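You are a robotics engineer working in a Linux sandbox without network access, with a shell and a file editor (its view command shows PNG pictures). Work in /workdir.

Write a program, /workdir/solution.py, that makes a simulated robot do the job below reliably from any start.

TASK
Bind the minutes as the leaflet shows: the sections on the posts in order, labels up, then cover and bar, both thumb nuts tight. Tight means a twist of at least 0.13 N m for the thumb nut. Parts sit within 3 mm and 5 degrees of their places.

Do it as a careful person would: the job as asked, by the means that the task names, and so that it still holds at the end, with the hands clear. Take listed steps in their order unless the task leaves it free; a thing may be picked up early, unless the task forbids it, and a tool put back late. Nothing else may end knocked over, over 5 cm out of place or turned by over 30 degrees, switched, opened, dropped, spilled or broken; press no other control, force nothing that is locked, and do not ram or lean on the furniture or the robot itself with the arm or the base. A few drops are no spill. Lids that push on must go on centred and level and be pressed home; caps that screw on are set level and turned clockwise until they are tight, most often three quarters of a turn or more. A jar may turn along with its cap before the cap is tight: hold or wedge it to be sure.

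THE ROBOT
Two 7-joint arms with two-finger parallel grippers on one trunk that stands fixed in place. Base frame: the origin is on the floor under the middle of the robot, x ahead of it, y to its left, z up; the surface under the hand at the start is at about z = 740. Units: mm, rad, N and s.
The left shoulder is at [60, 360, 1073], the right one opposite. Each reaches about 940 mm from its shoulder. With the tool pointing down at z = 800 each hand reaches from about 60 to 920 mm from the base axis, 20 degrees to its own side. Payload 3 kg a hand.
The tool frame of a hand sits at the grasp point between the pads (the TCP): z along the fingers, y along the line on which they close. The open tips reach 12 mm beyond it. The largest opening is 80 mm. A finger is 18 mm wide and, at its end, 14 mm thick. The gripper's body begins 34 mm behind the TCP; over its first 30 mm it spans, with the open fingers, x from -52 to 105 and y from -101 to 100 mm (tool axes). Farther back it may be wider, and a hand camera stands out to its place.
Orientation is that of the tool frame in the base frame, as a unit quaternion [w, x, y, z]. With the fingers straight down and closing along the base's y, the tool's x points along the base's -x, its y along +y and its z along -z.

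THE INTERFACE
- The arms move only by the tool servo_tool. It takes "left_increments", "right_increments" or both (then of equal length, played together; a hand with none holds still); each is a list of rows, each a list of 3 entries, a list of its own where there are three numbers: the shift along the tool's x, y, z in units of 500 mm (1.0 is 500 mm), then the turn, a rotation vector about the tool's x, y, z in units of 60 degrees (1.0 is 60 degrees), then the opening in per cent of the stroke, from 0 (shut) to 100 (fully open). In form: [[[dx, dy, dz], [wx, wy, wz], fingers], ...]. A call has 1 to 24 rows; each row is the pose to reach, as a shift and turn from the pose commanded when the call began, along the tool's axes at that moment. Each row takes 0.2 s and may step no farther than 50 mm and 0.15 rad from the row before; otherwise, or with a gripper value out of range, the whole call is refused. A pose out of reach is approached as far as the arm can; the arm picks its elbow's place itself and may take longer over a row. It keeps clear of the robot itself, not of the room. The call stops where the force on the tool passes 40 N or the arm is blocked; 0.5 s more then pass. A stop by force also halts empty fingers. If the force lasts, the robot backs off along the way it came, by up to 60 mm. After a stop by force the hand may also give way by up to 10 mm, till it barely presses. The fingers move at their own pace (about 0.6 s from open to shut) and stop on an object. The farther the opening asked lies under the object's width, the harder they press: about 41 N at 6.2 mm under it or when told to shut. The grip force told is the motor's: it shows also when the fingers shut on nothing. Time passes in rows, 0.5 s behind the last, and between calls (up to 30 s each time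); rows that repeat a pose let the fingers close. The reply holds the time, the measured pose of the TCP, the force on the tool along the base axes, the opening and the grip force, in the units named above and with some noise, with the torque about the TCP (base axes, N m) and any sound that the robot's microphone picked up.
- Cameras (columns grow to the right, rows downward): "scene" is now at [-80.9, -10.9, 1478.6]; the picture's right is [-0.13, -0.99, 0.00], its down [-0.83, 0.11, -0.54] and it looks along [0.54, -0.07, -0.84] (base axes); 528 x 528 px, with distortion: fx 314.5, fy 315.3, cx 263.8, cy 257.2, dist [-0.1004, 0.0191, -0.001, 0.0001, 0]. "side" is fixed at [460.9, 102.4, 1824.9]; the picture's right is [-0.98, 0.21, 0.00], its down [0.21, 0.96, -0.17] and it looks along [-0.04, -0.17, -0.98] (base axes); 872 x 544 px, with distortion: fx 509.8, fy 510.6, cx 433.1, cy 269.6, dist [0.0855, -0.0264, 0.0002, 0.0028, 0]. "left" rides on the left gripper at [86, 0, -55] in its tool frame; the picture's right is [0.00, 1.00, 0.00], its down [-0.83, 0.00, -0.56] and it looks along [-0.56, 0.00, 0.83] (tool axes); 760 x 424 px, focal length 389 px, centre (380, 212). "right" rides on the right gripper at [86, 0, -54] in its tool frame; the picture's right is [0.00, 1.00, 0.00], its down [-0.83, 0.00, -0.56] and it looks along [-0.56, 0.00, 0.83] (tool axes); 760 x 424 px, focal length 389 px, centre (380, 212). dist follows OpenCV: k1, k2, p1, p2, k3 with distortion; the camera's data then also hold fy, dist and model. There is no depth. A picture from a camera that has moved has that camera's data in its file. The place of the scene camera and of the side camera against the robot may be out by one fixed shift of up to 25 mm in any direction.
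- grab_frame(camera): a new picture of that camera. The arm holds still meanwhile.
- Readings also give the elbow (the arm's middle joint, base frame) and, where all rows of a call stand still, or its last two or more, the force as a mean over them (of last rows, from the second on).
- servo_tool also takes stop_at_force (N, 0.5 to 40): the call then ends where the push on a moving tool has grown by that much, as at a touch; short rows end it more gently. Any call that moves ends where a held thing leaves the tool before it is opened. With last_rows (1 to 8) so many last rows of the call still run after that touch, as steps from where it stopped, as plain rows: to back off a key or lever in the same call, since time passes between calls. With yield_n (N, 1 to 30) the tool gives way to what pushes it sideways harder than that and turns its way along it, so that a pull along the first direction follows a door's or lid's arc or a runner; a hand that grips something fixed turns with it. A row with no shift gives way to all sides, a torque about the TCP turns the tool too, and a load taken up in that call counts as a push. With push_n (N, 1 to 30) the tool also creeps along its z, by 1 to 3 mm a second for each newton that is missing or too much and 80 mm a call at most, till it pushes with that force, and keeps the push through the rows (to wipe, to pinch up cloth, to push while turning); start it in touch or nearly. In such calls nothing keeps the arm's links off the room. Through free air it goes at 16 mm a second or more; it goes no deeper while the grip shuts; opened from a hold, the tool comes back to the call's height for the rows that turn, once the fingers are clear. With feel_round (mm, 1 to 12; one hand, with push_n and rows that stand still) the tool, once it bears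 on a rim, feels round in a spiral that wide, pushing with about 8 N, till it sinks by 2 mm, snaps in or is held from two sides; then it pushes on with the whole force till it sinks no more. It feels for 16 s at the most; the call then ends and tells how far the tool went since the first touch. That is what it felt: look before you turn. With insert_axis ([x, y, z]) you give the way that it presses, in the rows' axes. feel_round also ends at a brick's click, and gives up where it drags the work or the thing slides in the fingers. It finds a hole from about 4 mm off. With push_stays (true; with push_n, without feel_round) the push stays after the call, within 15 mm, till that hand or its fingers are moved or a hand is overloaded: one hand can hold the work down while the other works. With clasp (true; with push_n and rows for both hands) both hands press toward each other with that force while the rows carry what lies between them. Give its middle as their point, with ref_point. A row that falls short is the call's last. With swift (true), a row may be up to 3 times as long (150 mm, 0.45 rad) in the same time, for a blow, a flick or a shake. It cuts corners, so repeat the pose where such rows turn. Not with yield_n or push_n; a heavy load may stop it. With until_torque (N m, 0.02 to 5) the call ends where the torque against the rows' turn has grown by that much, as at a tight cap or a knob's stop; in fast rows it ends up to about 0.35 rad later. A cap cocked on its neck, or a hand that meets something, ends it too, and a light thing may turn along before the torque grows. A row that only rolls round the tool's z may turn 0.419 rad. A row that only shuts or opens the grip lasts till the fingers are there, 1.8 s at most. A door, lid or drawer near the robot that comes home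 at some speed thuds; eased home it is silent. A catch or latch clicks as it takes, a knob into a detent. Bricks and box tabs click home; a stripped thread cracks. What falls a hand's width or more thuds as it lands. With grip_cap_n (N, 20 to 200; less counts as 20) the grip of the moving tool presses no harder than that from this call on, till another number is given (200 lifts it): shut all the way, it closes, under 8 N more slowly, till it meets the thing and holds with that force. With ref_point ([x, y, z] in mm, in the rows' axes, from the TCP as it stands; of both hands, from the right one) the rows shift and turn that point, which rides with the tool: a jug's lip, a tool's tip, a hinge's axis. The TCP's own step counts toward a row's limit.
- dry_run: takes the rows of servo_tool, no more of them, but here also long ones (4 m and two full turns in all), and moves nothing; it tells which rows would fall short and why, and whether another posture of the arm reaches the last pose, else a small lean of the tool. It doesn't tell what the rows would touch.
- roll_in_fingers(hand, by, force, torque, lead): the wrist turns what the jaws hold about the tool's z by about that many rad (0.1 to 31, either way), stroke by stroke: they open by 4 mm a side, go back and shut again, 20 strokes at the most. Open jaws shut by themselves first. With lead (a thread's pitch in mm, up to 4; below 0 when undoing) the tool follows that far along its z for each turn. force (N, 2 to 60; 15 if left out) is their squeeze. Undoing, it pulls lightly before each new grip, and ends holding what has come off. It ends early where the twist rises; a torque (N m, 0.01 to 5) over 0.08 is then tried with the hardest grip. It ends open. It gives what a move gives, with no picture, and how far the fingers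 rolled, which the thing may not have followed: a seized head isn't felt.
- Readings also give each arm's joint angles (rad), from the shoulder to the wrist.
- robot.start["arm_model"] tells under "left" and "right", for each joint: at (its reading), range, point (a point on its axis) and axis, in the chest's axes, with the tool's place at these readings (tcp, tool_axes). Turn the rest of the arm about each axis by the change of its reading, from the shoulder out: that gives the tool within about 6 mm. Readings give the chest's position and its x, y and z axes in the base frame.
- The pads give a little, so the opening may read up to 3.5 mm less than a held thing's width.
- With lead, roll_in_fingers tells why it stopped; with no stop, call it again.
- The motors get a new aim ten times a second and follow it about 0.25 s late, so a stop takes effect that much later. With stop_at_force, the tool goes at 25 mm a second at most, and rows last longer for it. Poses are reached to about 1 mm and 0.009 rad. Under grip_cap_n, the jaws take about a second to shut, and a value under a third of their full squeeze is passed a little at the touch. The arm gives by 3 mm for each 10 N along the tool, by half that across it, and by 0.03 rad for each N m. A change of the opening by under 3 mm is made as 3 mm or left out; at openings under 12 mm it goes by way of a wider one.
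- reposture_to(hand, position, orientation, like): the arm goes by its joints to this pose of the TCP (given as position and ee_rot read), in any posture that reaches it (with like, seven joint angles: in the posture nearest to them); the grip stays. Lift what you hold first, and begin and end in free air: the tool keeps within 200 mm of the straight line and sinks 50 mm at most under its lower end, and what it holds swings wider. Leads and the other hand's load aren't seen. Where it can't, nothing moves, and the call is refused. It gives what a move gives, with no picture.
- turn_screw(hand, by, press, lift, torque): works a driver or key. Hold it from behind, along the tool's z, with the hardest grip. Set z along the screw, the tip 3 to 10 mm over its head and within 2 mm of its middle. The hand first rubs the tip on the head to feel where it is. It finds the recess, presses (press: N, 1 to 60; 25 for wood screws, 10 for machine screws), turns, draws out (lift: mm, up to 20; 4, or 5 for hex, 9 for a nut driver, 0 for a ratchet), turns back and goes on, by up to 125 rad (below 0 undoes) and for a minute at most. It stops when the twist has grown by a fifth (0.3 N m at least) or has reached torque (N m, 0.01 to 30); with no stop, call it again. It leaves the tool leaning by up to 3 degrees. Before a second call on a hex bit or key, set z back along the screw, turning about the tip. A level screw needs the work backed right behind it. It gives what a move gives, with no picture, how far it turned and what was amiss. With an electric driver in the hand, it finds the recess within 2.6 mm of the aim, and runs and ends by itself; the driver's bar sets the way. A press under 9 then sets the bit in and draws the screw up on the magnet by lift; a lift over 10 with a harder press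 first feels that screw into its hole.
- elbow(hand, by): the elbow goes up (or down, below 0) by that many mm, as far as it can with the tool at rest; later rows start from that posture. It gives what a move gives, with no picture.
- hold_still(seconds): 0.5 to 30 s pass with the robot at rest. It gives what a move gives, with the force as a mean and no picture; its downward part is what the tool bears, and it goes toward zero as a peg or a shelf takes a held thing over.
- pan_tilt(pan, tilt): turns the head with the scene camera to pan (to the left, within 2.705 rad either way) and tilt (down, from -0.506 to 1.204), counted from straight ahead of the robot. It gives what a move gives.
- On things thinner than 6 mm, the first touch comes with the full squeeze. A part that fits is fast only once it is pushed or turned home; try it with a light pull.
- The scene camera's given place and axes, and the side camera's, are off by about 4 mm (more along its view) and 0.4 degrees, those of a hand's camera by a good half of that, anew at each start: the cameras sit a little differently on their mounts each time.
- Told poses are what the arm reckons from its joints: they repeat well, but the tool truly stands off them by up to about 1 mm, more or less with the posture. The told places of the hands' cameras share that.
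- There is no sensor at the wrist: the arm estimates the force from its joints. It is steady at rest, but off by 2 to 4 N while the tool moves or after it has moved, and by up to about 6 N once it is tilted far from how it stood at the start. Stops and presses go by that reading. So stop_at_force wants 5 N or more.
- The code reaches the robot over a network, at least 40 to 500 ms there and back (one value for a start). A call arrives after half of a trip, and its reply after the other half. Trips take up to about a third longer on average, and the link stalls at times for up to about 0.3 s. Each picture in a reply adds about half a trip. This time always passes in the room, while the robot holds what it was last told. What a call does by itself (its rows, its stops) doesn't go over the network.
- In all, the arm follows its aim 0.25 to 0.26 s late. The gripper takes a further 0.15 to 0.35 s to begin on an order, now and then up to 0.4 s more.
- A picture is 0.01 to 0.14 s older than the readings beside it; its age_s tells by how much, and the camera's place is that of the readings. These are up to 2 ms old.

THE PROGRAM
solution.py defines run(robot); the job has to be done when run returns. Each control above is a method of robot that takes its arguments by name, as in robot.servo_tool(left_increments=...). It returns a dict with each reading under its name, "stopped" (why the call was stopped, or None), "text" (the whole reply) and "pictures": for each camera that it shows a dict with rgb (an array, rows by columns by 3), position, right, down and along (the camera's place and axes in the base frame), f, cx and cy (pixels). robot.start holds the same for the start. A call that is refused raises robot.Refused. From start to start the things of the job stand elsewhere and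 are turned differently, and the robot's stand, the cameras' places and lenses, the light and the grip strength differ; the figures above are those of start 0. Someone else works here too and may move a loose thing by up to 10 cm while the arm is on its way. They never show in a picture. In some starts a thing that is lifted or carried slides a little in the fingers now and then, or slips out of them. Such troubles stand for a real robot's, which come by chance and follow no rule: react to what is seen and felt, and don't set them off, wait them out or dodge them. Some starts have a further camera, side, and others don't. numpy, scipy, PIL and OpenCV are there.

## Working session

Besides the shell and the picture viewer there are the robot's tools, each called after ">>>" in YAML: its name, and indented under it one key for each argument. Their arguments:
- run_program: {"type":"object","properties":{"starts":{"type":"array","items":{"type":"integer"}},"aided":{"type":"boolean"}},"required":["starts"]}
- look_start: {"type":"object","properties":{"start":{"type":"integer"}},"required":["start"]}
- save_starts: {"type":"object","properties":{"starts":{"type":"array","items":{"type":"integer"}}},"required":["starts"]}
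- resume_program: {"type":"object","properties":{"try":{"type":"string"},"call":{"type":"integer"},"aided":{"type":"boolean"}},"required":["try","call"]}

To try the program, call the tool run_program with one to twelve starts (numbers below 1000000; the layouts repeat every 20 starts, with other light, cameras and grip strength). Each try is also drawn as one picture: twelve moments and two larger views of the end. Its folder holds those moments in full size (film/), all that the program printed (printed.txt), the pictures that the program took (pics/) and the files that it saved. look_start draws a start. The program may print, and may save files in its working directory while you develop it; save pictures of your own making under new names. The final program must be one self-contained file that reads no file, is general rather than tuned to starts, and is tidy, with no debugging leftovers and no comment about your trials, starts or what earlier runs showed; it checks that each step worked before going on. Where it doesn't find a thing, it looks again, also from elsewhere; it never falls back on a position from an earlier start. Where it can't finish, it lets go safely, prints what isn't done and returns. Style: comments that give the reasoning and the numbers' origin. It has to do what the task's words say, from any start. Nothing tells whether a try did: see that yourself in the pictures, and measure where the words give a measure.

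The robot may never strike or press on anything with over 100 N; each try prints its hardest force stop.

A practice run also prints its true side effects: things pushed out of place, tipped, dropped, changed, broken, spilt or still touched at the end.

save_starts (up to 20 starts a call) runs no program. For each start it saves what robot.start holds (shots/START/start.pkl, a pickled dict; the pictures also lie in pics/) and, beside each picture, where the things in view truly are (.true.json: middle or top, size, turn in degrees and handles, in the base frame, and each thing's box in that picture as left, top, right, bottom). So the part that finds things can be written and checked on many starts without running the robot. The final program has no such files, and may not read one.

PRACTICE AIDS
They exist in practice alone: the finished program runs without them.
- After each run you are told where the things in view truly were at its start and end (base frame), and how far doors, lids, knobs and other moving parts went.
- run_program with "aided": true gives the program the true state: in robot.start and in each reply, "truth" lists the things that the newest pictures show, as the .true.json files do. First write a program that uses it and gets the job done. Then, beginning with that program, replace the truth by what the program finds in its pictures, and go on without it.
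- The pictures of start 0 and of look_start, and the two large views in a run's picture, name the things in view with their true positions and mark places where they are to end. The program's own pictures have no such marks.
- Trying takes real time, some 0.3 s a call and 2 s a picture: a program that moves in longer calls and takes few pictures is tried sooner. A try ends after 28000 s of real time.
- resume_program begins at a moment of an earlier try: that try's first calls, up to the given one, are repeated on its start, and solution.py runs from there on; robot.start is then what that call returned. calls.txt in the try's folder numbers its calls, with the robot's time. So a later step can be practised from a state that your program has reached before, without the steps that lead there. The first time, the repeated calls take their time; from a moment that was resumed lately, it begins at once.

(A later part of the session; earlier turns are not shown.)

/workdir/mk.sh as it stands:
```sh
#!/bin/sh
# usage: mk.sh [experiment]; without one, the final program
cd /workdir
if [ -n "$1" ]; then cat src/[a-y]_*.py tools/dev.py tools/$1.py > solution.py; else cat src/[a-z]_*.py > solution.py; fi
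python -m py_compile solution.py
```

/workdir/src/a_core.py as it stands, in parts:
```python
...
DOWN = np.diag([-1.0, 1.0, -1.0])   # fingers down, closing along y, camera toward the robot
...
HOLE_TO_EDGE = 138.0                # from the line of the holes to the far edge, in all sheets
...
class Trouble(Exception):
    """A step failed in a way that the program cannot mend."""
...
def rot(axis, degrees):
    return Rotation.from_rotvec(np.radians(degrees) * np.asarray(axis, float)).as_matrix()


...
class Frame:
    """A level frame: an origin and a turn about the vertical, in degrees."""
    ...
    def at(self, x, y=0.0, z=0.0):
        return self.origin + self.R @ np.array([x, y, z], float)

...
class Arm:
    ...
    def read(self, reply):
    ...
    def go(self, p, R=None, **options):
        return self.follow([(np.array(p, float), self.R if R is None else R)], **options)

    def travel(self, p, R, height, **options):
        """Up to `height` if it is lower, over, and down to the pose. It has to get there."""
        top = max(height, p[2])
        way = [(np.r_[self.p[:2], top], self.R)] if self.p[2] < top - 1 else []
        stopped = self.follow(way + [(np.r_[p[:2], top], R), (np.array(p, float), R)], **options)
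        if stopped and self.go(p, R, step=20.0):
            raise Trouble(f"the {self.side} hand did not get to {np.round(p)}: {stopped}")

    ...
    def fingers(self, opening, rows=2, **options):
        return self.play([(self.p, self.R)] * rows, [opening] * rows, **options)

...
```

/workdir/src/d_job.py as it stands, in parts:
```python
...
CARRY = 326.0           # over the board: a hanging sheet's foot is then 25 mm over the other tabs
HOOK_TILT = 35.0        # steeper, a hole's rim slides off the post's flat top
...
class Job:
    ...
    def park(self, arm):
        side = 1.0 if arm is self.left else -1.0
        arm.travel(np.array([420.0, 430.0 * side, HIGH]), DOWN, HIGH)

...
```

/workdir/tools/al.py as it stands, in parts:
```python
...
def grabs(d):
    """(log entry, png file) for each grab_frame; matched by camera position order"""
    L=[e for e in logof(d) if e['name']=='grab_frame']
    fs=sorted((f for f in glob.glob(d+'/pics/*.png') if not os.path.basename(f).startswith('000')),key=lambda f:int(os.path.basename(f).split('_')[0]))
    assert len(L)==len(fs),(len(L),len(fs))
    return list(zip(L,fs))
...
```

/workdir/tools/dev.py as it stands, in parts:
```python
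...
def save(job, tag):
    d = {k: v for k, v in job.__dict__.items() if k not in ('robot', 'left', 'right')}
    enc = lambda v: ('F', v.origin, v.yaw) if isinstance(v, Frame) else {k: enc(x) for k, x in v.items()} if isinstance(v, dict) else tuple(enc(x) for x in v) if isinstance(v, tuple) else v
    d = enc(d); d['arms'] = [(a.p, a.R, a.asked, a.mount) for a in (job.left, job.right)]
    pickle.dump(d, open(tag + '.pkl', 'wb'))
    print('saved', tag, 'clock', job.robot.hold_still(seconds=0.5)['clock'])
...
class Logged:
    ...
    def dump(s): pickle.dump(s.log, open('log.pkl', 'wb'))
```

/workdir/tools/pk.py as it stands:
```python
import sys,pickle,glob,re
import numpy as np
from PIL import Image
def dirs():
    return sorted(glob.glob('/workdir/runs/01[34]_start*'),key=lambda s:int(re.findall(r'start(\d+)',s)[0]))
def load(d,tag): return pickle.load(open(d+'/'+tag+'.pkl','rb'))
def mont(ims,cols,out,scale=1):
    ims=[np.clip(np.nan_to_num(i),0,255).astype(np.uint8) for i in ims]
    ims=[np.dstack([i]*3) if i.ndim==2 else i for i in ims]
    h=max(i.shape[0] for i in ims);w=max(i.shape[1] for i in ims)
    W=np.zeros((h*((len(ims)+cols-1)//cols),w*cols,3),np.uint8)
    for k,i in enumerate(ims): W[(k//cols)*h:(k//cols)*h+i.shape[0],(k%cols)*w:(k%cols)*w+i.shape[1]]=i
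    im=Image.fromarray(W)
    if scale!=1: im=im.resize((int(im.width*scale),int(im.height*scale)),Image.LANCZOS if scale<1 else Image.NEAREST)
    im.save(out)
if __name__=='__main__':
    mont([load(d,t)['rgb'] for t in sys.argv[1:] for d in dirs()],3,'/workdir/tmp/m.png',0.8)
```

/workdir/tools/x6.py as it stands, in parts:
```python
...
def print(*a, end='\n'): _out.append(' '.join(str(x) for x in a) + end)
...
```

```bash
cd /workdir; for s in 5 6 7 8 9 10 11 12 13 14; do echo "== $s"; grep -n '!!\|^---\|nut grip\|FAILED\|Trouble' runs/026_start$s/out.txt | cut -c1-150; done
```

```text
== 5
6:nut grip 22.6 [-0.    0.18  2.68] 22.8
7:!! 30 clear_nuts stopped in row 4 (left hand): the force on the tool changed by as much as was asked; the c []
9:nut grip 23.0 [-0.07 -0.    2.68] 23.3
12:--- orange
19:--- purple
26:--- blue
33:--- green
39:HOOK FAILED
45:--- yellow
51:HOOK FAILED
57:--- red
64:--- navy
79:nut grip 22.6 [0.22 0.   2.78] 23.0
80:!! 263 set_nut stopped in row 8 (left hand): the force on the tool changed by as much as was asked; the c []
82:FAILED at call 263 'DONE')
88:    raise Trouble("a thumb nut did not go on its post")
89:<run_path>.Trouble: a thumb nut did not go on its post
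== 6
6:nut grip 23.0 [0.  0.  2.8] 20.1
9:--- orange
16:--- purple
23:--- blue
30:--- green
36:HOOK FAILED
42:--- yellow
48:HOOK FAILED
53:HOOK FAILED
60:HOOK FAILED
62:FAILED at call 186 01, in run
69:    raise Trouble(f"the {colour} sheet did not go on the posts")
70:<run_path>.Trouble: the yellow sheet did not go on the posts
== 7
6:nut grip 23.2 [-0.16  0.27  2.69] 36.6
9:--- orange
10:FAILED at call 45 ptions)
13:    raise Trouble(f"the {self.side} hand did not get to {np.round(p)}: {stopped}")
14:<run_path>.Trouble: the right hand did not get to [ 636. -270. 1066.]: fell short
== 8
5:FAILED at call 23 ptions)
8:    raise Trouble(f"the {self.side} hand did not get to {np.round(p)}: {stopped}")
9:<run_path>.Trouble: the right hand did not get to [ 632.  -93. 1083.]: fell short
== 9
6:!! 28 pick_nut stopped in row 6 (left hand): the held thing left the tool; the commanded pose is now the  []
7:nut grip 0.0 [-0.    0.14  2.62] 19.8
9:nut grip 22.9 [0.24 0.   2.52] 25.0
10:!! 39 clear_nuts stopped in row 4 (left hand): the held thing left the tool; the commanded pose is now the  []
12:nut grip 23.3 [ 0.63 -0.17  2.02] 24.6
13:!! 52 clear_nuts stopped in row 4 (left hand): the force on the tool changed by as much as was asked; the c []
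16:--- orange
17:FAILED at call 67 ptions)
20:    raise Trouble(f"the {self.side} hand did not get to {np.round(p)}: {stopped}")
21:<run_path>.Trouble: the right hand did not get to [ 634. -266. 1066.]: fell short
== 10
6:nut grip 23.2 [-0.    0.42  2.82] 20.7
7:!! 30 clear_nuts stopped in row 4 (left hand): the force on the tool changed by as much as was asked; the c []
10:--- orange
17:--- purple
20:!! 72 hook stopped in row 3 (right hand): the held thing left the tool; the commanded pose is now the []
23:HOOK FAILED
25:FAILED at call 81 
33:    raise Trouble(f"the {colour} sheet was lost")
34:<run_path>.Trouble: the purple sheet was lost
== 11
7:--- orange
14:--- purple
21:--- blue
28:--- green
31:!! 104 pick_sheet stopped in row 4 (right hand): the held thing left the tool; the commanded pose is now the []
32:FAILED at call 104 :
40:    raise Trouble(f"the {colour} sheet was lost")
41:<run_path>.Trouble: the green sheet was lost
== 12
6:nut grip 23.2 [0.12 0.   1.89] 21.1
9:--- orange
16:--- purple
23:--- blue
26:!! 93 pick_sheet stopped in row 4 (right hand): the held thing left the tool; the commanded pose is now the []
27:FAILED at call 93 ):
35:    raise Trouble(f"the {colour} sheet was lost")
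36:<run_path>.Trouble: the blue sheet was lost
== 13
2:FAILED at call 12 e "solution.py", line 1001, in run
9:    raise Trouble("the posts could not be measured")
10:<run_path>.Trouble: the posts could not be measured
== 14
6:nut grip 22.6 [-0.16  0.59  2.51] 24.4
9:--- orange
16:--- purple
23:--- blue
30:--- green
36:HOOK FAILED
41:HOOK FAILED
46:HOOK FAILED
48:FAILED at call 149 001, in run
55:    raise Trouble(f"the {colour} sheet did not go on the posts")
56:<run_path>.Trouble: the green sheet did not go on the posts
```

```bash
cd /workdir; python - <<'E'
import pickle
L=pickle.load(open('runs/026_start10/log.pkl','rb'))
for e in L:
    if e['n'] in (71,72):
        print(e['reply']['text'][:1500]); print(e['reply']['truth']); print()
E
nproc; free -g
```

```text
clock: 116.2
left_position: [423.0, 288.1, 890.6]
left_ee_rot: [0.065, 0.71, 0.698, -0.067]
left_force: [0.6, 0.5, 0.0]
left_moment: [-0.09, -0.06, 0.11]
left_opening: 80.0
left_grasp_force: 0.0
left_joint angles: [-0.398, -0.194, 0.607, 2.805, 0.595, 0.541, -1.906]
left_elbow: [83.7, 319.0, 1396.1]
right_position: [406.4, -234.5, 1074.6]
right_ee_rot: [0.001, 0.001, 1.0, -0.001]
right_force: [-0.8, 0.5, -1.5]
right_moment: [-0.22, -0.13, -0.2]
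right_opening: 4.9
right_grasp_force: 20.8
right_joint angles: [0.248, -0.565, 0.094, 2.611, 0.054, 1.096, 0.304]
right_elbow: [-39.2, -377.1, 1384.1]
right joints allow a turn about the tool's z of: [2.618, -4.887]
chest position: [-0.1, -0.1, 1073.1]
chest axes: [[1.0, 0.0, 0.0], [0.0, 1.0, 0.0], [0.0, 0.0, 1.0]]
head pan, tilt: [0.141, 1.084]
[{'name': 'orange section', 'centre': [422.0, 197.0, 755.0], 'size': [161.0, 210.0, 5.0], 'yaw': -91.0, 'tilt': 0, 'foot_top_z': [753.0, 758.0]}, {'name': 'purple section', 'centre': [408.0, -234.0, 1015.0], 'size': [161.0, 210.0, 5.0], 'yaw': 44.0, 'tilt': 90, 'foot_top_z': [934.0, 1095.0]}, {'name': 'blue section', 'centre': [408.0, -40.0, 829.0], 'size': [161.0, 210.0, 5.0], 'yaw': 55.0, 'tilt': 90, 'foot_top_z': [749.0, 910.0]}, {'name': 'green section', 'centre': [408.0, -157.0, 829.0], 'size': [161.0, 210.0, 5.0], 'yaw': 54.0, 'tilt': 90, 'foot_top_z': [749.0, 910.0]}, {'name': 'yellow section', 'centre': [408.0, -79.0, 829.0], 'size': [161.0, 210.0, 5.0], 'yaw': 54.0, 'tilt': 90, 'foot_top_z': [749.0, 910.0]}, {'name': 'red section', 'centre': [408.0, -196.0, 829.0], 'size': [161.0, 210.0, 5.0], 'yaw': 53.0, 'tilt': 90, 'foot_top_z': [749.0, 910.0]}, {'name': 'binder cover', 'centre': [408.0, -274.0, 825.0], 'size': [152.0, 216.0, 3.0], 'yaw': -36.0, 'tilt': 90, 'foot_top_z': [749.0, 901.0]}, {'name': 'clamp bar', 'centre': [418.0, 310.0, 763.0], 'size': [20.0, 180.0, 4.0], 'yaw': -90.0, 'tilt': 0, 'foot_top_z': [761.0, 765.0]}, {'name': 'thumb nut', 'centre': [382.0, 487.0, 756.0], 'size': [24.0, 24.0, 14.0], 'yaw': -36.0, 'tilt': 0, 'foot_top_z': [749.0, 763.0]}, {'name': 'thumb nut', 'centre': [418.0, 411.0, 756.0], 'size': [24.0, 24.0, 14.0], 'yaw': 144.0, 'tilt': 0, 'foot_top_z': [749.0, 763.0]}, {'name': 'binder back',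 'centre': [422.0, 203.0, 774.0], 'size': [152.0, 216.0, 50.0], 'yaw': -91.0, 'tilt': 0, 'foot_top_z': [749.0, 799.0]}, {'name': 'binding board', 'centre': [388.0, 100.0, 764.0], 'size': [820.0, 320.0, 49.0], 'yaw': -90.0, 'tilt': 0, 'foot_top_z': [740.0, 789.0]}, {'name': 'binder leaflet', 'centre': [668.0, 167.0, 873.0], 'size': [420.0, 193.0, 265.0], 'yaw': -90.0, 'tilt': 0, 'foot_top_z': [740.0, 1005.0]}, {'name': 'white lead', 'centre': [494.0, -490.0, 743.0], 'corners': [[467.0, -548.0, 742.0], [553.0, -526.0, 747.0], [553.0, -454.0, 747.0], [471.0, -428.0, 742.0]], 'top_z': 747.0}, {'name': 'white plug', 'centre': [585.0, -454.0, 747.0], 'size': [15.0, 15.0, 69.0], 'yaw': -90.0, 'tilt': 90, 'foot_top_z': [740.0, 755.0]}]

clock: 117.2
left_position: [423.0, 288.1, 890.6]
left_ee_rot: [0.065, 0.71, 0.698, -0.066]
left_force: [-0.3, 0.5, 0.4]
left_moment: [0.0, -0.22, 0.2]
left_opening: 80.0
left_grasp_force: 0.0
left_joint angles: [-0.398, -0.194, 0.609, 2.805, 0.595, 0.541, -1.906]
left_elbow: [83.7, 319.0, 1396.1]
right_position: [410.2, -137.2, 1074.7]
right_ee_rot: [0.001, 0.002, 1.0, -0.004]
right_force: [1.2, -0.3, 0.1]
right_moment: [-0.07, 0.07, 0.08]
right_opening: 0.0
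right_grasp_force: 16.2
right_joint angles: [0.312, -0.415, 0.241, 2.478, 0.101, 1.072, 0.487]
right_elbow: [1.9, -358.0, 1394.0]
right joints allow a turn about the tool's z of: [2.269, -5.061]
chest position: [-0.1, -0.2, 1073.1]
chest axes: [[1.0, -0.0002, 0.0], [0.0002, 1.0, 0.0], [0.0, 0.0, 1.0]]
head pan, tilt: [0.141, 1.084]
stopped in row 3 (right hand): the held thing left the tool; the commanded pose is now the measured one
[{'name': 'orange section', 'centre': [422.0, 197.0, 755.0], 'size': [161.0, 210.0, 5.0], 'yaw': -91.0, 'tilt': 0, 'foot_top_z': [753.0, 758.0]}, {'name': 'purple section', 'centre': [415.0, -150.0, 913.0], 'size': [161.0, 210.0, 5.0], 'yaw': 74.0, 'tilt': 174, 'foot_top_z': [898.0, 929.0]}, {'name': 'blue section', 'centre': [408.0, -40.0, 829.0], 'size': [161.0, 210.0, 5.0], 'yaw': 52.0, 'tilt': 90, 'foot_top_z': [749.0, 910.0]}, {'name': 'green section', 'centre': [408.0, -156.0, 830.0], 'size': [161.0, 210.0, 5.0], 'yaw': 90.0, 'tilt': 91, 'foot_top_z': [749.0, 910.0]}, {'name': 'yellow section', 'centre': [408.0, -79.0, 829.0], 'size': [161.0, 210.0, 5.0], 'yaw': 90.0, 'tilt': 90, 'foot_top_z': [749.0, 910.0]}, {'name': 'red section', 'centre': [408.0, -196.0, 829.0], 'size': [161.0, 210.0, 5.0], 'yaw': 90.0, 'tilt': 90, 'foot_top_z': [749.0, 910.0]}, {'name': 'binder cover', 'centre': [408.0, -274.0, 825.0], 'size': [152.0, 216.0, 3.0], 'yaw': -44.0, 'tilt': 90, 'foot_top_z': [749.0, 901.0]}, {'name': 'clamp bar', 'centre': [418.0, 310.0, 763.0], 'size': [20.0, 180.0, 4.0], 'yaw': -90.0, 'tilt': 0, 'foot_top_z': [761.0, 765.0]}, {'name': 'thumb nut', 'centre': [382.0, 487.0, 756.0], 'size': [24.0, 24.0, 14.0], 'yaw': -36.0, 'tilt': 0, 'foot_top_z': [749.0, 763.0]}, {'name': 'thumb nut', 'centre': [418.0, 411.0, 756.0], 'size': [24.0, 24.0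, 14.0], 'yaw': 144.0, 'tilt': 0, 'foot_top_z': [749.0, 763.0]}, {'name': 'binder back', 'centre': [422.0, 203.0, 774.0], 'size': [152.0, 216.0, 50.0], 'yaw': -91.0, 'tilt': 0, 'foot_top_z': [749.0, 799.0]}, {'name': 'binding board', 'centre': [388.0, 100.0, 764.0], 'size': [820.0, 320.0, 49.0], 'yaw': -90.0, 'tilt': 0, 'foot_top_z': [740.0, 789.0]}, {'name': 'binder leaflet', 'centre': [668.0, 167.0, 873.0], 'size': [420.0, 193.0, 265.0], 'yaw': -90.0, 'tilt': 0, 'foot_top_z': [740.0, 1005.0]}]

2
               total        used        free      shared  buff/cache   available
Mem:               3           0           3           0           0           3
Swap:              0           0           0
```

```bash
cd /workdir; python - <<'E'
import sys; sys.path.insert(0,'tools')
from al import *
G=grabs('runs/024_start3')
fs=[f for e,f in G if 'right' in f]
print([os.path.basename(f) for f in fs])
ims=[np.array(Image.open(f).convert('RGB')) for f in (fs[0],fs[-2],fs[-1])]
ims.append(np.array(Image.open([f for e,f in G][-1]).convert('RGB')))
im=np.vstack([np.hstack(ims[:2]),np.hstack(ims[2:])])
Image.fromarray(np.clip(255*(im/255.)**0.7,0,255).astype(np.uint8)).save('tmp/m.png')
E
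ls runs/024_start3/film
```

```text
['039_right.png', '054_right.png', '081_right.png', '107_right.png', '132_right.png', '156_right.png', '179_right.png', '201_right.png']
00_0s.png
01_39s.png
02_62s.png
03_96s.png
04_130s.png
05_190s.png
06_238s.png
07_330s.png
08_413s.png
09_787s.png
10_921s.png
11_1028s.png
```

View /workdir/tmp/m.png

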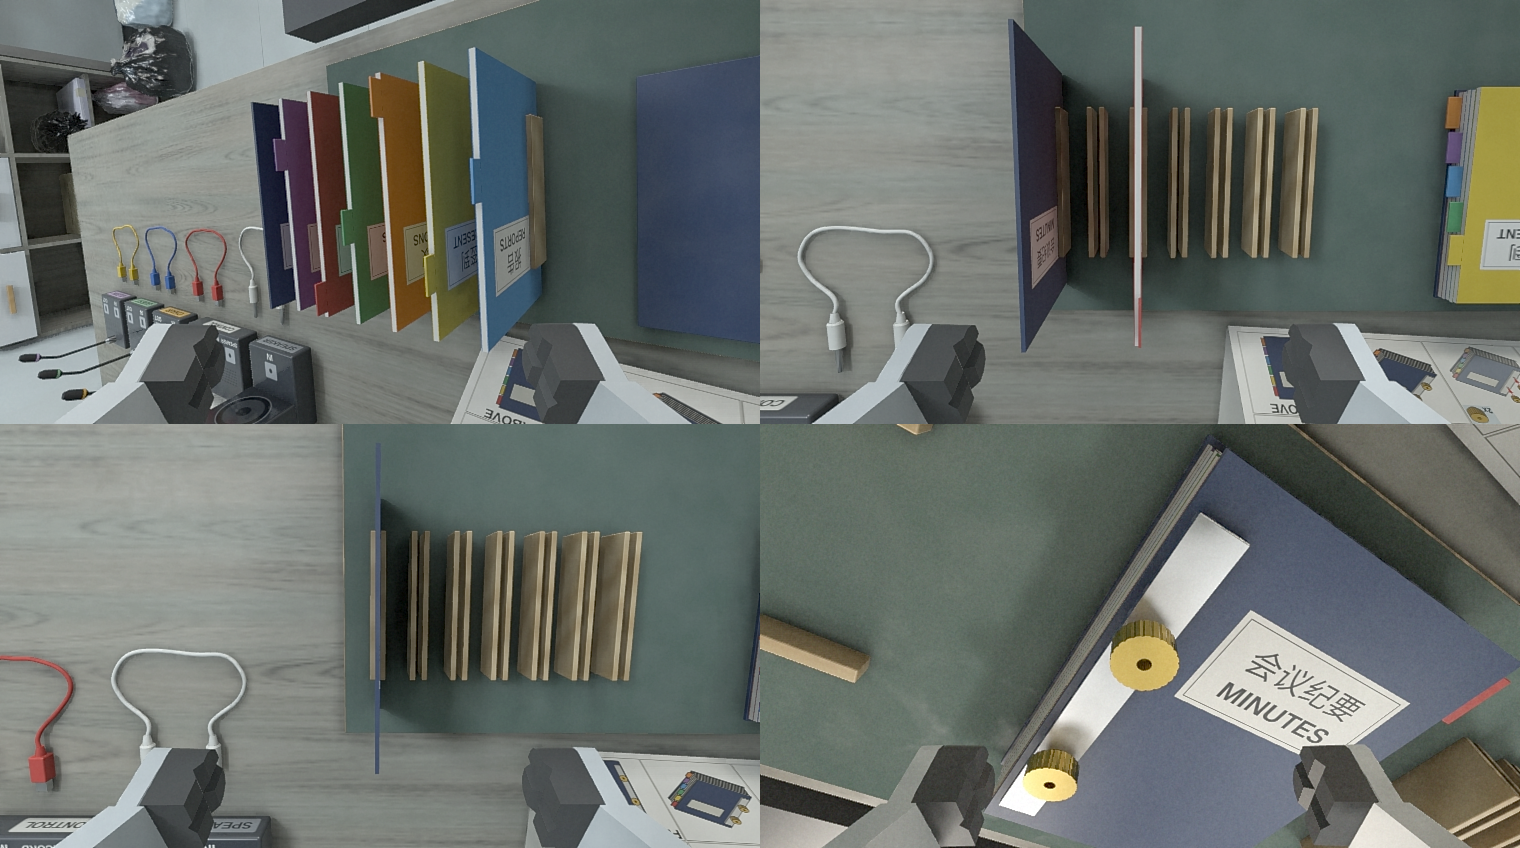

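```bash
cd /workdir; cat > tools/x7.py <<'E'
import builtins
_out = []
def print(*a, end='\n'): _out.append(' '.join(str(x) for x in a) + end)
def run(robot):
    robot = Logged(robot); job = Job(robot); h = job.right
    try:
        tr = {t['name']: t for t in robot.start['truth']}
        job.park(job.left)
        c = np.array(tr['binding board']['centre'][:2] + [749.0])
        B = Frame(c); P = Frame(B.at(35, 160, 50))
        names = ['blue', 'yellow', 'orange', 'green', 'red', 'purple', 'cover']
        for name, grip in (('orange', 0), ('purple', 0), ('blue', 32), ('green', 0), ('yellow', 0), ('red', 0), ('cover', 0)):
            if name == 'green': grip = -10
            edge = Frame(B.at(20, -140 - 39 * names.index(name), 150))
            for attempt in range(3):
                h.asked = 22.0
                h.travel(edge.at(grip, 0, 35), DOWN, 1075)
                h.go(edge.at(grip, 0, -9), step=15.0, settle=1, stop_at_force=15)
                h.fingers(0.0, rows=4)
                if h.opening < 1: print(name, 'missed'); break
                t0 = h.reply['clock']; p0 = h.p_now.copy()
                axes = rot(X, -HOOK_TILT); R = rot(X, 90 - HOOK_TILT) @ DOWN
                lever = axes @ [grip, 9 - HOLE_TO_EDGE, 2.5]
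                stage = 0
                for stage, f in enumerate((lambda: h.go(np.r_[h.p[:2], 749 + CARRY], step=25.0), lambda: h.go(np.r_[P.at(grip, -170)[:2], h.p[2]]),
                          lambda: h.go(P.at(0, -35, 45) + lever, R), lambda: h.go(P.at(0, -2, 17) + lever, R, step=12.0, settle=3),
                          lambda: h.go(P.at(0, 1, 14) + lever, R, step=12.0, settle=12))):
                    s = f()
                    if s or h.opening < 1: break
                if s or h.opening < 1:
                    print(name, 'DROP stage', stage, 'dt %.1f' % (h.reply['clock'] - t0), (h.p_now - p0).round(), str(s)[:50], end=' ')
                    h.read(robot.hold_still(seconds=1.0))
                    t = [t for t in h.reply['truth'] if name in t['name']]
                    print([((np.array(x['centre']) - c).tolist(), x['yaw'], x['tilt']) for x in t])
                    if t and np.abs(np.array(t[0]['centre']) - edge.at(0, 0, -72)).max() < 6: continue
                    if t and t[0]['centre'][2] > 890: raise Trouble('on top')
                    break
                h.fingers(80.0)
                h.go(h.p + [0, -40, 60])
                h.go(np.r_[P.at(0, -330)[:2], 1075], DOWN)
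                t = [t for t in h.reply['truth'] if name in t['name']]
                print(name, 'ok', [((np.array(x['centre']) - c).tolist(), x['yaw'], x['tilt']) for x in t][:1] if name == 'orange' else '')
                break
    except Exception as e:
        print('FAILED at call', robot.n, traceback.format_exc()[-100:])
    robot.dump()
    open('out.txt', 'w').write(''.join(_out))
E
./mk.sh x7
```

```text
(no output)
```

>>> run_program:
  starts: [20,21,22,23,24,25,26,27,28,29,30,31]
  aided: true

```text
start 20: the program ran to its end; ended at 187 s after 78 calls; force stops 0; side effects: none; picture: runs/027_start20/film.png
truly, at the start (base frame, mm): orange section middle [408.0, -268.0, 829.0], turned 41.0 degrees; purple section middle [408.0, -385.0, 829.0], turned 40.0 degrees; blue section middle [408.0, -190.0, 829.0], turned 40.0 degrees; green section middle [408.0, -307.0, 829.0], turned 39.0 degrees; yellow section middle [408.0, -229.0, 829.0], turned 38.0 degrees; red section middle [408.0, -346.0, 829.0], turned 38.0 degrees; binder cover middle [408.0, -424.0, 825.0], turned -52.0 degrees; clamp bar middle [418.0, 160.0, 763.0], turned -90.0 degrees; thumb nut middle [484.0, 328.0, 756.0], turned 1.0 degrees; thumb nut middle [319.0, 235.0, 756.0], turned 61.0 degrees; binder back middle [423.0, -30.0, 774.0], turned -90.0 degrees; binder leaflet middle [715.0, -41.0, 873.0], turned -79.0 degrees; binding board middle [388.0, -50.0, 764.0], turned -90.0 degrees
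truly, at the end (base frame, mm): orange section middle [423.0, 53.0, 790.0], turned -90.0 degrees; purple section middle [423.0, 63.0, 790.0], turned -90.0 degrees; blue section middle [426.0, 63.0, 796.0], turned -90.0 degrees; green section middle [425.0, 65.0, 801.0], turned -90.0 degrees; yellow section middle [423.0, 79.0, 801.0], turned -90.0 degrees; red section middle [424.0, 96.0, 801.0], turned -90.0 degrees; binder cover middle [427.0, 152.0, 781.0], turned -90.0 degrees; clamp bar middle [418.0, 162.0, 763.0], turned -90.0 degrees; thumb nut middle [484.0, 328.0, 756.0], turned 0.0 degrees; thumb nut middle [319.0, 235.0, 756.0], turned 61.0 degrees; binding board middle [388.0, -50.0, 764.0], turned -90.0 degrees; binder back middle [423.0, -30.0, 774.0], turned -90.0 degrees; binder leaflet middle [715.0, -41.0, 873.0], turned -79.0 degrees

start 21: the program ran to its end; ended at 168 s after 78 calls; force stops 0; side effects: none; picture: runs/027_start21/film.png
truly, at the start (base frame, mm): orange section middle [558.0, -168.0, 829.0], turned 39.0 degrees; purple section middle [558.0, -285.0, 829.0], turned 38.0 degrees; blue section middle [558.0, -90.0, 829.0], turned 37.0 degrees; green section middle [558.0, -207.0, 829.0], turned 37.0 degrees; yellow section middle [558.0, -129.0, 829.0], turned 36.0 degrees; red section middle [558.0, -246.0, 829.0], turned 35.0 degrees; binder cover middle [558.0, -324.0, 825.0], turned -52.0 degrees; clamp bar middle [568.0, 260.0, 763.0], turned -90.0 degrees; thumb nut middle [691.0, 250.0, 756.0], turned 149.0 degrees; thumb nut middle [435.0, 351.0, 756.0], turned 84.0 degrees; binder back middle [573.0, 70.0, 774.0], turned -90.0 degrees; binder leaflet middle [821.0, -41.0, 873.0],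 turned -93.0 degrees; binding board middle [538.0, 50.0, 764.0], turned -90.0 degrees; white lead middle [644.0, -540.0, 743.0]
truly, at the end (base frame, mm): orange section middle [572.0, 152.0, 791.0], turned -90.0 degrees; purple section middle [573.0, 163.0, 790.0], turned -90.0 degrees; blue section middle [577.0, 163.0, 796.0], turned -90.0 degrees; green section middle [570.0, 165.0, 801.0], turned -90.0 degrees; yellow section middle [570.0, 181.0, 800.0], turned -90.0 degrees; red section middle [572.0, 241.0, 782.0], turned -90.0 degrees; binder cover middle [574.0, 264.0, 778.0], turned -90.0 degrees; clamp bar middle [568.0, 264.0, 763.0], turned -90.0 degrees; thumb nut middle [691.0, 250.0, 756.0], turned 149.0 degrees; thumb nut middle [435.0, 351.0, 756.0], turned 84.0 degrees; binding board middle [538.0, 50.0, 764.0], turned -90.0 degrees; binder leaflet middle [821.0, -41.0, 873.0], turned -93.0 degrees; binder back middle [573.0, 69.0, 774.0], turned -90.0 degrees

start 22: the program ran to its end; ended at 185 s after 78 calls; force stops 0; side effects: none; picture: runs/027_start22/film.png
truly, at the start (base frame, mm): orange section middle [558.0, -268.0, 829.0], turned 49.0 degrees; purple section middle [558.0, -385.0, 829.0], turned 48.0 degrees; blue section middle [558.0, -190.0, 829.0], turned 47.0 degrees; green section middle [558.0, -307.0, 829.0], turned 46.0 degrees; yellow section middle [558.0, -229.0, 829.0], turned 45.0 degrees; red section middle [558.0, -346.0, 829.0], turned 44.0 degrees; binder cover middle [558.0, -424.0, 825.0], turned -59.0 degrees; clamp bar middle [568.0, 160.0, 763.0], turned -90.0 degrees; thumb nut middle [470.0, 301.0, 756.0], turned -37.0 degrees; thumb nut middle [466.0, 233.0,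 756.0], turned -8.0 degrees; binder back middle [573.0, -30.0, 774.0], turned -90.0 degrees; binder leaflet middle [859.0, -98.0, 873.0], turned -101.0 degrees; binding board middle [538.0, -50.0, 764.0], turned -90.0 degrees; white lead middle [644.0, -640.0, 743.0]; white plug middle [735.0, -604.0, 747.0], turned -90.0 degrees
truly, at the end (base frame, mm): orange section middle [572.0, 53.0, 790.0], turned -90.0 degrees; purple section middle [573.0, 63.0, 790.0], turned -90.0 degrees; blue section middle [578.0, 63.0, 796.0], turned -90.0 degrees; green section middle [571.0, 65.0, 801.0], turned -90.0 degrees; yellow section middle [573.0, 78.0, 801.0], turned -90.0 degrees; red section middle [574.0, 96.0, 801.0], turned -90.0 degrees; binder cover middle [574.0, 156.0, 780.0], turned -90.0 degrees; clamp bar middle [568.0, 160.0, 763.0], turned -90.0 degrees; thumb nut middle [470.0, 301.0, 756.0], turned -37.0 degrees; thumb nut middle [466.0, 234.0, 756.0], turned -8.0 degrees; binding board middle [538.0, -50.0, 764.0], turned -90.0 degrees; binder back middle [573.0, -30.0, 774.0], turned -90.0 degrees; binder leaflet middle [859.0, -98.0, 873.0], turned -101.0 degrees

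start 23: the program ran to its end; ended at 4 s after 1 calls; force stops 0; side effects: none; picture: runs/027_start23/film.png
truly, at the start (base frame, mm): orange section middle [408.0, -218.0, 829.0], turned 44.0 degrees; purple section middle [408.0, -335.0, 829.0], turned 43.0 degrees; blue section middle [408.0, -140.0, 829.0], turned 43.0 degrees; green section middle [408.0, -257.0, 829.0], turned 42.0 degrees; yellow section middle [408.0, -179.0, 829.0], turned 41.0 degrees; red section middle [408.0, -296.0, 829.0], turned 40.0 degrees; binder cover middle [408.0, -374.0, 825.0], turned -57.0 degrees; clamp bar middle [418.0, 210.0, 763.0], turned -90.0 degrees; thumb nut middle [295.0, 331.0, 756.0], turned 95.0 degrees; thumb nut middle [404.0, 149.0, 756.0], turned -96.0 degrees; binder leaflet middle [673.0, 7.0, 873.0], turned -93.0 degrees; binder back middle [423.0, 20.0, 774.0], turned -90.0 degrees; white lead middle [494.0, -590.0, 743.0]; white plug middle [585.0, -554.0, 747.0], turned -90.0 degrees; white plug middle [585.0, -626.0, 747.0], turned -90.0 degrees; loudspeaker middle [713.0, -550.0, 816.0], turned -90.0 degrees
truly, at the end (base frame, mm): orange section middle [408.0, -218.0, 829.0], turned 44.0 degrees; purple section middle [408.0, -335.0, 829.0], turned 43.0 degrees; blue section middle [408.0, -140.0, 829.0], turned 43.0 degrees; green section middle [408.0, -257.0, 829.0], turned 42.0 degrees; yellow section middle [408.0, -179.0, 829.0], turned 41.0 degrees; red section middle [408.0, -296.0, 829.0], turned 40.0 degrees; binder cover middle [408.0, -374.0, 825.0], turned -57.0 degrees; clamp bar middle [418.0, 210.0, 763.0], turned -90.0 degrees; thumb nut middle [295.0, 331.0, 756.0], turned 95.0 degrees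; thumb nut middle [404.0, 149.0, 756.0], turned -96.0 degrees; white lead middle [494.0, -590.0, 743.0]; white plug middle [585.0, -554.0, 747.0], turned -90.0 degrees; white plug middle [585.0, -626.0, 747.0], turned -90.0 degrees; loudspeaker middle [713.0, -550.0, 816.0], turned -90.0 degrees

start 24: the program ran to its end; ended at 165 s after 78 calls; force stops 0; side effects: none; picture: runs/027_start24/film.png
truly, at the start (base frame, mm): orange section middle [508.0, -268.0, 829.0], turned 35.0 degrees; purple section middle [508.0, -385.0, 829.0], turned 35.0 degrees; blue section middle [508.0, -190.0, 829.0], turned 34.0 degrees; green section middle [508.0, -307.0, 829.0], turned 34.0 degrees; yellow section middle [508.0, -229.0, 829.0], turned 33.0 degrees; red section middle [508.0, -346.0, 829.0], turned 32.0 degrees; binder cover middle [508.0, -424.0, 825.0], turned -51.0 degrees; clamp bar middle [518.0, 160.0, 763.0], turned -90.0 degrees; thumb nut middle [635.0, 107.0, 756.0], turned 123.0 degrees; thumb nut middle [435.0, 78.0, 756.0], turned 126.0 degrees; binder leaflet middle [777.0, -3.0, 873.0], turned -86.0 degrees; binder back middle [523.0, -30.0, 774.0], turned -90.0 degrees; binding board middle [488.0, -50.0, 764.0], turned -90.0 degrees; white lead middle [594.0, -640.0, 743.0]; white plug middle [685.0, -604.0, 747.0], turned -90.0 degrees; white plug middle [685.0, -676.0, 747.0], turned -90.0 degrees
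truly, at the end (base frame, mm): orange section middle [523.0, 65.0, 791.0], turned -87.0 degrees; purple section middle [521.0, 82.0, 790.0], turned -89.0 degrees; blue section middle [524.0, 89.0, 793.0], turned -90.0 degrees; green section middle [522.0, 70.0, 805.0], turned -89.0 degrees; yellow section middle [521.0, 172.0, 776.0], turned -90.0 degrees; red section middle [521.0, 192.0, 776.0], turned -90.0 degrees; binder cover middle [521.0, 56.0, 819.0], turned -90.0 degrees; clamp bar middle [518.0, 170.0, 763.0], turned -88.0 degrees; thumb nut middle [635.0, 107.0, 756.0], turned 123.0 degrees; thumb nut middle [435.0, 77.0, 756.0], turned 127.0 degrees; binding board middle [488.0, -50.0, 764.0], turned -90.0 degrees; binder back middle [523.0, -30.0, 774.0], turned -90.0 degrees; binder leaflet middle [777.0, -3.0, 873.0], turned -86.0 degrees

start 25: the program ran to its end; ended at 175 s after 78 calls; force stops 0; side effects: none; picture: runs/027_start25/film.png
truly, at the start (base frame, mm): orange section middle [558.0, -168.0, 829.0], turned 41.0 degrees; purple section middle [558.0, -285.0, 829.0], turned 40.0 degrees; blue section middle [558.0, -90.0, 829.0], turned 39.0 degrees; green section middle [558.0, -207.0, 829.0], turned 39.0 degrees; yellow section middle [558.0, -129.0, 829.0], turned 38.0 degrees; red section middle [558.0, -246.0, 829.0], turned 37.0 degrees; binder cover middle [558.0, -324.0, 825.0], turned -57.0 degrees; clamp bar middle [568.0, 260.0, 763.0], turned -90.0 degrees; thumb nut middle [589.0, 191.0, 756.0], turned -16.0 degrees; thumb nut middle [439.0, 163.0, 756.0], turned -99.0 degrees; binder back middle [573.0, 70.0, 774.0], turned -90.0 degrees; white lead middle [644.0, -540.0, 743.0];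 binding board middle [538.0, 50.0, 764.0], turned -90.0 degrees; white plug middle [735.0, -504.0, 747.0], turned -90.0 degrees; white plug middle [735.0, -576.0, 747.0], turned -90.0 degrees
truly, at the end (base frame, mm): orange section middle [572.0, 161.0, 787.0], turned -90.0 degrees; purple section middle [570.0, 162.0, 793.0], turned -90.0 degrees; blue section middle [576.0, 163.0, 798.0], turned -90.0 degrees; green section middle [574.0, 177.0, 798.0], turned -90.0 degrees; yellow section middle [572.0, 244.0, 779.0], turned -90.0 degrees; red section middle [574.0, 261.0, 778.0], turned -90.0 degrees; binder cover middle [572.0, 238.0, 791.0], turned -90.0 degrees; clamp bar middle [568.0, 261.0, 763.0], turned -89.0 degrees; thumb nut middle [589.0, 190.0, 756.0], turned -16.0 degrees; thumb nut middle [439.0, 163.0, 756.0], turned -99.0 degrees; binding board middle [538.0, 50.0, 764.0], turned -90.0 degrees; binder back middle [573.0, 69.0, 774.0], turned -90.0 degrees; binder leaflet middle [858.0, -2.0, 873.0], turned -83.0 degrees

start 26: the program ran to its end; ended at 170 s after 78 calls; force stops 0; side effects: none; picture: runs/027_start26/film.png
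truly, at the start (base frame, mm): orange section middle [458.0, -318.0, 829.0], turned 31.0 degrees; purple section middle [458.0, -435.0, 829.0], turned 31.0 degrees; blue section middle [458.0, -240.0, 829.0], turned 30.0 degrees; green section middle [458.0, -357.0, 829.0], turned 30.0 degrees; yellow section middle [458.0, -279.0, 829.0], turned 29.0 degrees; red section middle [458.0, -396.0, 829.0], turned 29.0 degrees; binder cover middle [458.0, -474.0, 825.0], turned -45.0 degrees; clamp bar middle [468.0, 110.0, 763.0], turned -90.0 degrees; thumb nut middle [573.0, 180.0, 756.0], turned -161.0 degrees; thumb nut middle [557.0, 43.0, 756.0], turned -68.0 degrees; binder leaflet middle [741.0, 5.0, 873.0], turned -92.0 degrees; binder back middle [473.0, -80.0, 774.0], turned -90.0 degrees; white lead middle [544.0, -690.0, 743.0]; white plug middle [635.0, -654.0, 747.0], turned -90.0 degrees; binding board middle [438.0, -100.0, 764.0], turned -90.0 degrees; white plug middle [635.0, -726.0, 747.0], turned -90.0 degrees
truly, at the end (base frame, mm): orange section middle [482.0, 11.0, 788.0], turned -89.0 degrees; purple section middle [473.0, 12.0, 793.0], turned -90.0 degrees; blue section middle [475.0, 13.0, 798.0], turned -89.0 degrees; green section middle [472.0, 24.0, 798.0], turned -90.0 degrees; yellow section middle [470.0, 38.0, 798.0], turned -90.0 degrees; red section middle [473.0, 101.0, 781.0], turned -92.0 degrees; binder cover middle [473.0, 108.0, 783.0], turned -92.0 degrees; clamp bar middle [468.0, 122.0, 763.0], turned -90.0 degrees; thumb nut middle [573.0, 187.0, 756.0], turned -167.0 degrees; thumb nut middle [557.0, 43.0, 756.0], turned -69.0 degrees; binding board middle [438.0, -100.0, 764.0], turned -90.0 degrees; binder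 back middle [473.0, -81.0, 774.0], turned -90.0 degrees

start 27: the program ran to its end; ended at 172 s after 78 calls; force stops 0; side effects: none; picture: runs/027_start27/film.png
truly, at the start (base frame, mm): orange section middle [608.0, -268.0, 829.0], turned 37.0 degrees; purple section middle [608.0, -385.0, 829.0], turned 36.0 degrees; blue section middle [608.0, -190.0, 829.0], turned 36.0 degrees; green section middle [608.0, -307.0, 829.0], turned 35.0 degrees; yellow section middle [608.0, -229.0, 829.0], turned 34.0 degrees; red section middle [608.0, -346.0, 829.0], turned 34.0 degrees; binder cover middle [608.0, -424.0, 825.0], turned -49.0 degrees; clamp bar middle [618.0, 160.0, 763.0], turned -90.0 degrees; thumb nut middle [689.0, 273.0, 756.0], turned 86.0 degrees; thumb nut middle [606.0, 212.0, 756.0], turned 91.0 degrees; binder back middle [623.0, -30.0, 774.0], turned -90.0 degrees; binding board middle [588.0, -50.0, 764.0], turned -90.0 degrees
truly, at the end (base frame, mm): orange section middle [622.0, 56.0, 789.0], turned -90.0 degrees; purple section middle [622.0, 63.0, 791.0], turned -90.0 degrees; blue section middle [628.0, 63.0, 797.0], turned -90.0 degrees; green section middle [622.0, 78.0, 798.0], turned -90.0 degrees; yellow section middle [623.0, 137.0, 782.0], turned -88.0 degrees; red section middle [623.0, 151.0, 782.0], turned -87.0 degrees; binder cover middle [625.0, 159.0, 783.0], turned -88.0 degrees; clamp bar middle [618.0, 163.0, 763.0], turned -90.0 degrees; thumb nut middle [689.0, 273.0, 756.0], turned 86.0 degrees; thumb nut middle [604.0, 241.0, 756.0], turned 77.0 degrees; binding board middle [588.0, -50.0, 764.0], turned -90.0 degrees; binder back middle [623.0, -31.0, 774.0], turned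 -90.0 degrees; binder leaflet middle [897.0, -32.0, 873.0], turned -100.0 degrees

start 28: the program ran to its end; ended at 189 s after 83 calls; force stops 0; side effects: none; picture: runs/027_start28/film.png
truly, at the start (base frame, mm): orange section middle [608.0, -218.0, 829.0], turned 39.0 degrees; purple section middle [608.0, -335.0, 829.0], turned 38.0 degrees; blue section middle [608.0, -140.0, 829.0], turned 37.0 degrees; green section middle [608.0, -257.0, 829.0], turned 37.0 degrees; yellow section middle [608.0, -179.0, 829.0], turned 36.0 degrees; red section middle [608.0, -296.0, 829.0], turned 35.0 degrees; binder cover middle [608.0, -374.0, 825.0], turned -49.0 degrees; clamp bar middle [618.0, 210.0, 763.0], turned -90.0 degrees; thumb nut middle [561.0, 369.0, 756.0], turned -42.0 degrees; thumb nut middle [708.0, 307.0, 756.0], turned -145.0 degrees; binder back middle [623.0, 20.0, 774.0], turned -90.0 degrees; binder leaflet middle [910.0, 56.0, 873.0], turned -97.0 degrees; binding board middle [588.0, 0.0, 764.0], turned -90.0 degrees; white lead middle [694.0, -590.0, 743.0]; white plug middle [785.0, -554.0, 747.0], turned -90.0 degrees
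truly, at the end (base frame, mm): orange section middle [625.0, 103.0, 790.0], turned -90.0 degrees; purple section middle [624.0, 113.0, 790.0], turned -90.0 degrees; blue section middle [626.0, 112.0, 797.0], turned -89.0 degrees; green section middle [622.0, 115.0, 801.0], turned -90.0 degrees; yellow section middle [622.0, 130.0, 800.0], turned -90.0 degrees; red section middle [621.0, 198.0, 780.0], turned -90.0 degrees; binder cover middle [625.0, 217.0, 777.0], turned -90.0 degrees; clamp bar middle [618.0, 212.0, 763.0], turned -90.0 degrees; thumb nut middle [561.0, 369.0, 756.0], turned -42.0 degrees; thumb nut middle [708.0, 307.0, 756.0], turned -145.0 degrees; binding board middle [588.0, 0.0, 764.0], turned -90.0 degrees; binder back middle [623.0, 19.0, 774.0], turned -90.0 degrees; binder leaflet middle [910.0, 56.0, 873.0], turned -97.0 degrees

start 29: the program ran to its end; ended at 169 s after 78 calls; force stops 0; side effects: none; picture: runs/027_start29/film.png
truly, at the start (base frame, mm): orange section middle [608.0, -268.0, 829.0], turned 32.0 degrees; purple section middle [608.0, -385.0, 829.0], turned 32.0 degrees; blue section middle [608.0, -190.0, 829.0], turned 31.0 degrees; green section middle [608.0, -307.0, 829.0], turned 31.0 degrees; yellow section middle [608.0, -229.0, 829.0], turned 30.0 degrees; red section middle [608.0, -346.0, 829.0], turned 30.0 degrees; binder cover middle [608.0, -424.0, 825.0], turned -46.0 degrees; clamp bar middle [618.0, 160.0, 763.0], turned -90.0 degrees; thumb nut middle [713.0, 313.0, 756.0], turned 110.0 degrees; thumb nut middle [698.0, 95.0, 756.0], turned -106.0 degrees; binder back middle [623.0, -30.0, 774.0], turned -90.0 degrees; binding board middle [588.0, -50.0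, 764.0], turned -90.0 degrees; white lead middle [694.0, -640.0, 743.0]; white plug middle [785.0, -604.0, 747.0], turned -90.0 degrees
truly, at the end (base frame, mm): orange section middle [624.0, 60.0, 788.0], turned -89.0 degrees; purple section middle [624.0, 61.0, 793.0], turned -90.0 degrees; blue section middle [625.0, 63.0, 798.0], turned -90.0 degrees; green section middle [621.0, 78.0, 798.0], turned -89.0 degrees; yellow section middle [618.0, 144.0, 779.0], turned -90.0 degrees; red section middle [626.0, 162.0, 778.0], turned -90.0 degrees; binder cover middle [622.0, 162.0, 782.0], turned -91.0 degrees; clamp bar middle [618.0, 162.0, 763.0], turned -89.0 degrees; thumb nut middle [713.0, 313.0, 756.0], turned 110.0 degrees; thumb nut middle [698.0, 94.0, 756.0], turned -105.0 degrees; binding board middle [588.0, -50.0, 764.0], turned -90.0 degrees; binder back middle [623.0, -31.0, 774.0], turned -90.0 degrees; binder leaflet middle [881.0, -14.0, 873.0], turned -92.0 degrees

start 30: the program ran to its end; ended at 155 s after 68 calls; force stops 0; side effects: none; picture: runs/027_start30/film.png
truly, at the start (base frame, mm): orange section middle [408.0, -118.0, 829.0], turned 40.0 degrees; purple section middle [408.0, -235.0, 829.0], turned 39.0 degrees; blue section middle [408.0, -40.0, 829.0], turned 39.0 degrees; green section middle [408.0, -157.0, 829.0], turned 38.0 degrees; yellow section middle [408.0, -79.0, 829.0], turned 37.0 degrees; red section middle [408.0, -196.0, 829.0], turned 37.0 degrees; binder cover middle [408.0, -274.0, 825.0], turned -53.0 degrees; clamp bar middle [418.0, 310.0, 763.0], turned -90.0 degrees; thumb nut middle [382.0, 487.0, 756.0], turned -35.0 degrees; thumb nut middle [418.0, 257.0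, 756.0], turned 144.0 degrees; binder leaflet middle [668.0, 167.0, 873.0], turned -89.0 degrees; binder back middle [423.0, 120.0, 774.0], turned -90.0 degrees; binding board middle [388.0, 100.0, 764.0], turned -90.0 degrees; white plug middle [585.0, -454.0, 747.0], turned -90.0 degrees; white lead middle [494.0, -490.0, 743.0]; loudspeaker middle [713.0, -450.0, 816.0], turned -90.0 degrees
truly, at the end (base frame, mm): orange section middle [425.0, 107.0, 755.0], turned 90.0 degrees; purple section middle [433.0, 210.0, 791.0], turned -90.0 degrees; blue section middle [428.0, 219.0, 793.0], turned -90.0 degrees; green section middle [416.0, 74.0, 789.0], turned 92.0 degrees; yellow section middle [424.0, 232.0, 793.0], turned -90.0 degrees; red section middle [416.0, 305.0, 776.0], turned -89.0 degrees; binder cover middle [424.0, 224.0, 805.0], turned -91.0 degrees; clamp bar middle [418.0, 318.0, 763.0], turned -89.0 degrees; thumb nut middle [382.0, 487.0, 756.0], turned -36.0 degrees; thumb nut middle [418.0, 257.0, 756.0], turned 143.0 degrees; binding board middle [388.0, 100.0, 764.0], turned -90.0 degrees; binder back middle [423.0, 120.0, 774.0], turned -90.0 degrees; binder leaflet middle [668.0, 167.0, 873.0], turned -89.0 degrees

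start 31: the program ran to its end; ended at 3 s after 1 calls; force stops 0; side effects: none; picture: runs/027_start31/film.png
truly, at the start (base frame, mm): orange section middle [458.0, -118.0, 829.0], turned 40.0 degrees; purple section middle [458.0, -235.0, 829.0], turned 40.0 degrees; blue section middle [458.0, -40.0, 829.0], turned 39.0 degrees; green section middle [458.0, -157.0, 829.0], turned 38.0 degrees; yellow section middle [458.0, -79.0, 829.0], turned 38.0 degrees; red section middle [458.0, -196.0, 829.0], turned 37.0 degrees; binder cover middle [458.0, -274.0, 825.0], turned -53.0 degrees; clamp bar middle [468.0, 310.0, 763.0], turned -90.0 degrees; thumb nut middle [560.0, 374.0, 756.0], turned 86.0 degrees; thumb nut middle [341.0, 393.0, 756.0], turned 44.0 degrees; binder leaflet middle [741.0, 137.0, 873.0], turned -91.0 degrees; white plug middle [635.0, -454.0, 747.0], turned -90.0 degrees; white lead middle [544.0, -490.0, 743.0]; loudspeaker middle [763.0, -450.0, 816.0], turned -90.0 degrees; white plug middle [635.0, -526.0, 747.0], turned -90.0 degrees; binder back middle [473.0, 120.0, 774.0], turned -90.0 degrees
truly, at the end (base frame, mm): orange section middle [458.0, -118.0, 829.0], turned 40.0 degrees; purple section middle [458.0, -235.0, 829.0], turned 40.0 degrees; blue section middle [458.0, -40.0, 829.0], turned 39.0 degrees; green section middle [458.0, -157.0, 829.0], turned 38.0 degrees; yellow section middle [458.0, -79.0, 829.0], turned 38.0 degrees; red section middle [458.0, -196.0, 829.0], turned 37.0 degrees; binder cover middle [458.0, -274.0, 825.0], turned -53.0 degrees; clamp bar middle [468.0, 310.0, 763.0], turned -90.0 degrees; thumb nut middle [560.0, 374.0, 756.0], turned 86.0 degrees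; thumb nut middle [341.0, 393.0, 756.0], turned 44.0 degrees; white plug middle [635.0, -454.0, 747.0], turned -90.0 degrees; white lead middle [544.0, -490.0, 743.0]; loudspeaker middle [763.0, -450.0, 816.0], turned -90.0 degrees; white plug middle [635.0, -526.0, 747.0], turned -90.0 degrees; red plug middle [640.0, -644.0, 747.0], turned -90.0 degrees; binding board middle [438.0, 100.0, 764.0], turned -90.0 degrees
```

```bash
cd /workdir; for s in 20 21 22 23 24 25 26 27 28 29 30 31; do echo "== $s"; grep -v 'ok $' runs/027_start$s/out.txt | cut -c1-200; done
```

```text
== 20
orange ok [([34.0, 102.0, 42.0], -90.0, 30)]
== 21
orange ok [([33.0, 97.0, 44.0], -90.0, 32)]
== 22
orange ok [([35.0, 98.0, 44.0], -90.0, 31)]
== 23
FAILED at call 1 ing board']['centre'][:2] + [749.0])
                 ~~^^^^^^^^^^^^^^^^^
KeyError: 'binding board'

== 24
orange ok [([35.0, 114.0, 43.0], -87.0, 22)]
== 25
orange ok [([34.0, 111.0, 39.0], -89.0, 27)]
== 26
orange ok [([45.0, 110.0, 40.0], -87.0, 28)]
== 27
orange ok [([34.0, 104.0, 41.0], -90.0, 29)]
== 28
orange ok [([35.0, 96.0, 45.0], -90.0, 32)]
!! 60 <lambda> stopped in row 4 (right hand): the held thing left the tool; the commanded pose is now the []
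red DROP stage 0 dt 1.4 [-0.  0. 91.] stopped in row 4 (right hand): the held thing left [([20.0, -296.0, 80.0], -87.0, 90)]
== 29
orange ok [([38.0, 108.0, 41.0], -85.0, 29)]
== 30
!! 6 <lambda> stopped in row 6 (right hand): the held thing left the tool; the commanded pose is now the ['heard: thud']
orange DROP stage 1 dt 4.1 [ 15. 207. 185.] stopped in row 6 (right hand): the held thing left [([34.0, 40.0, 36.0], 90.0, 158)]
!! 34 <lambda> stopped in row 7 (right hand): the held thing left the tool; the commanded pose is now the ['heard: thud']
green DROP stage 1 dt 4.3 [ 13. 216. 185.] stopped in row 7 (right hand): the held thing left [([29.0, -21.0, 43.0], 90.0, 149)]
== 31
FAILED at call 1 ing board']['centre'][:2] + [749.0])
                 ~~^^^^^^^^^^^^^^^^^
KeyError: 'binding board'
```

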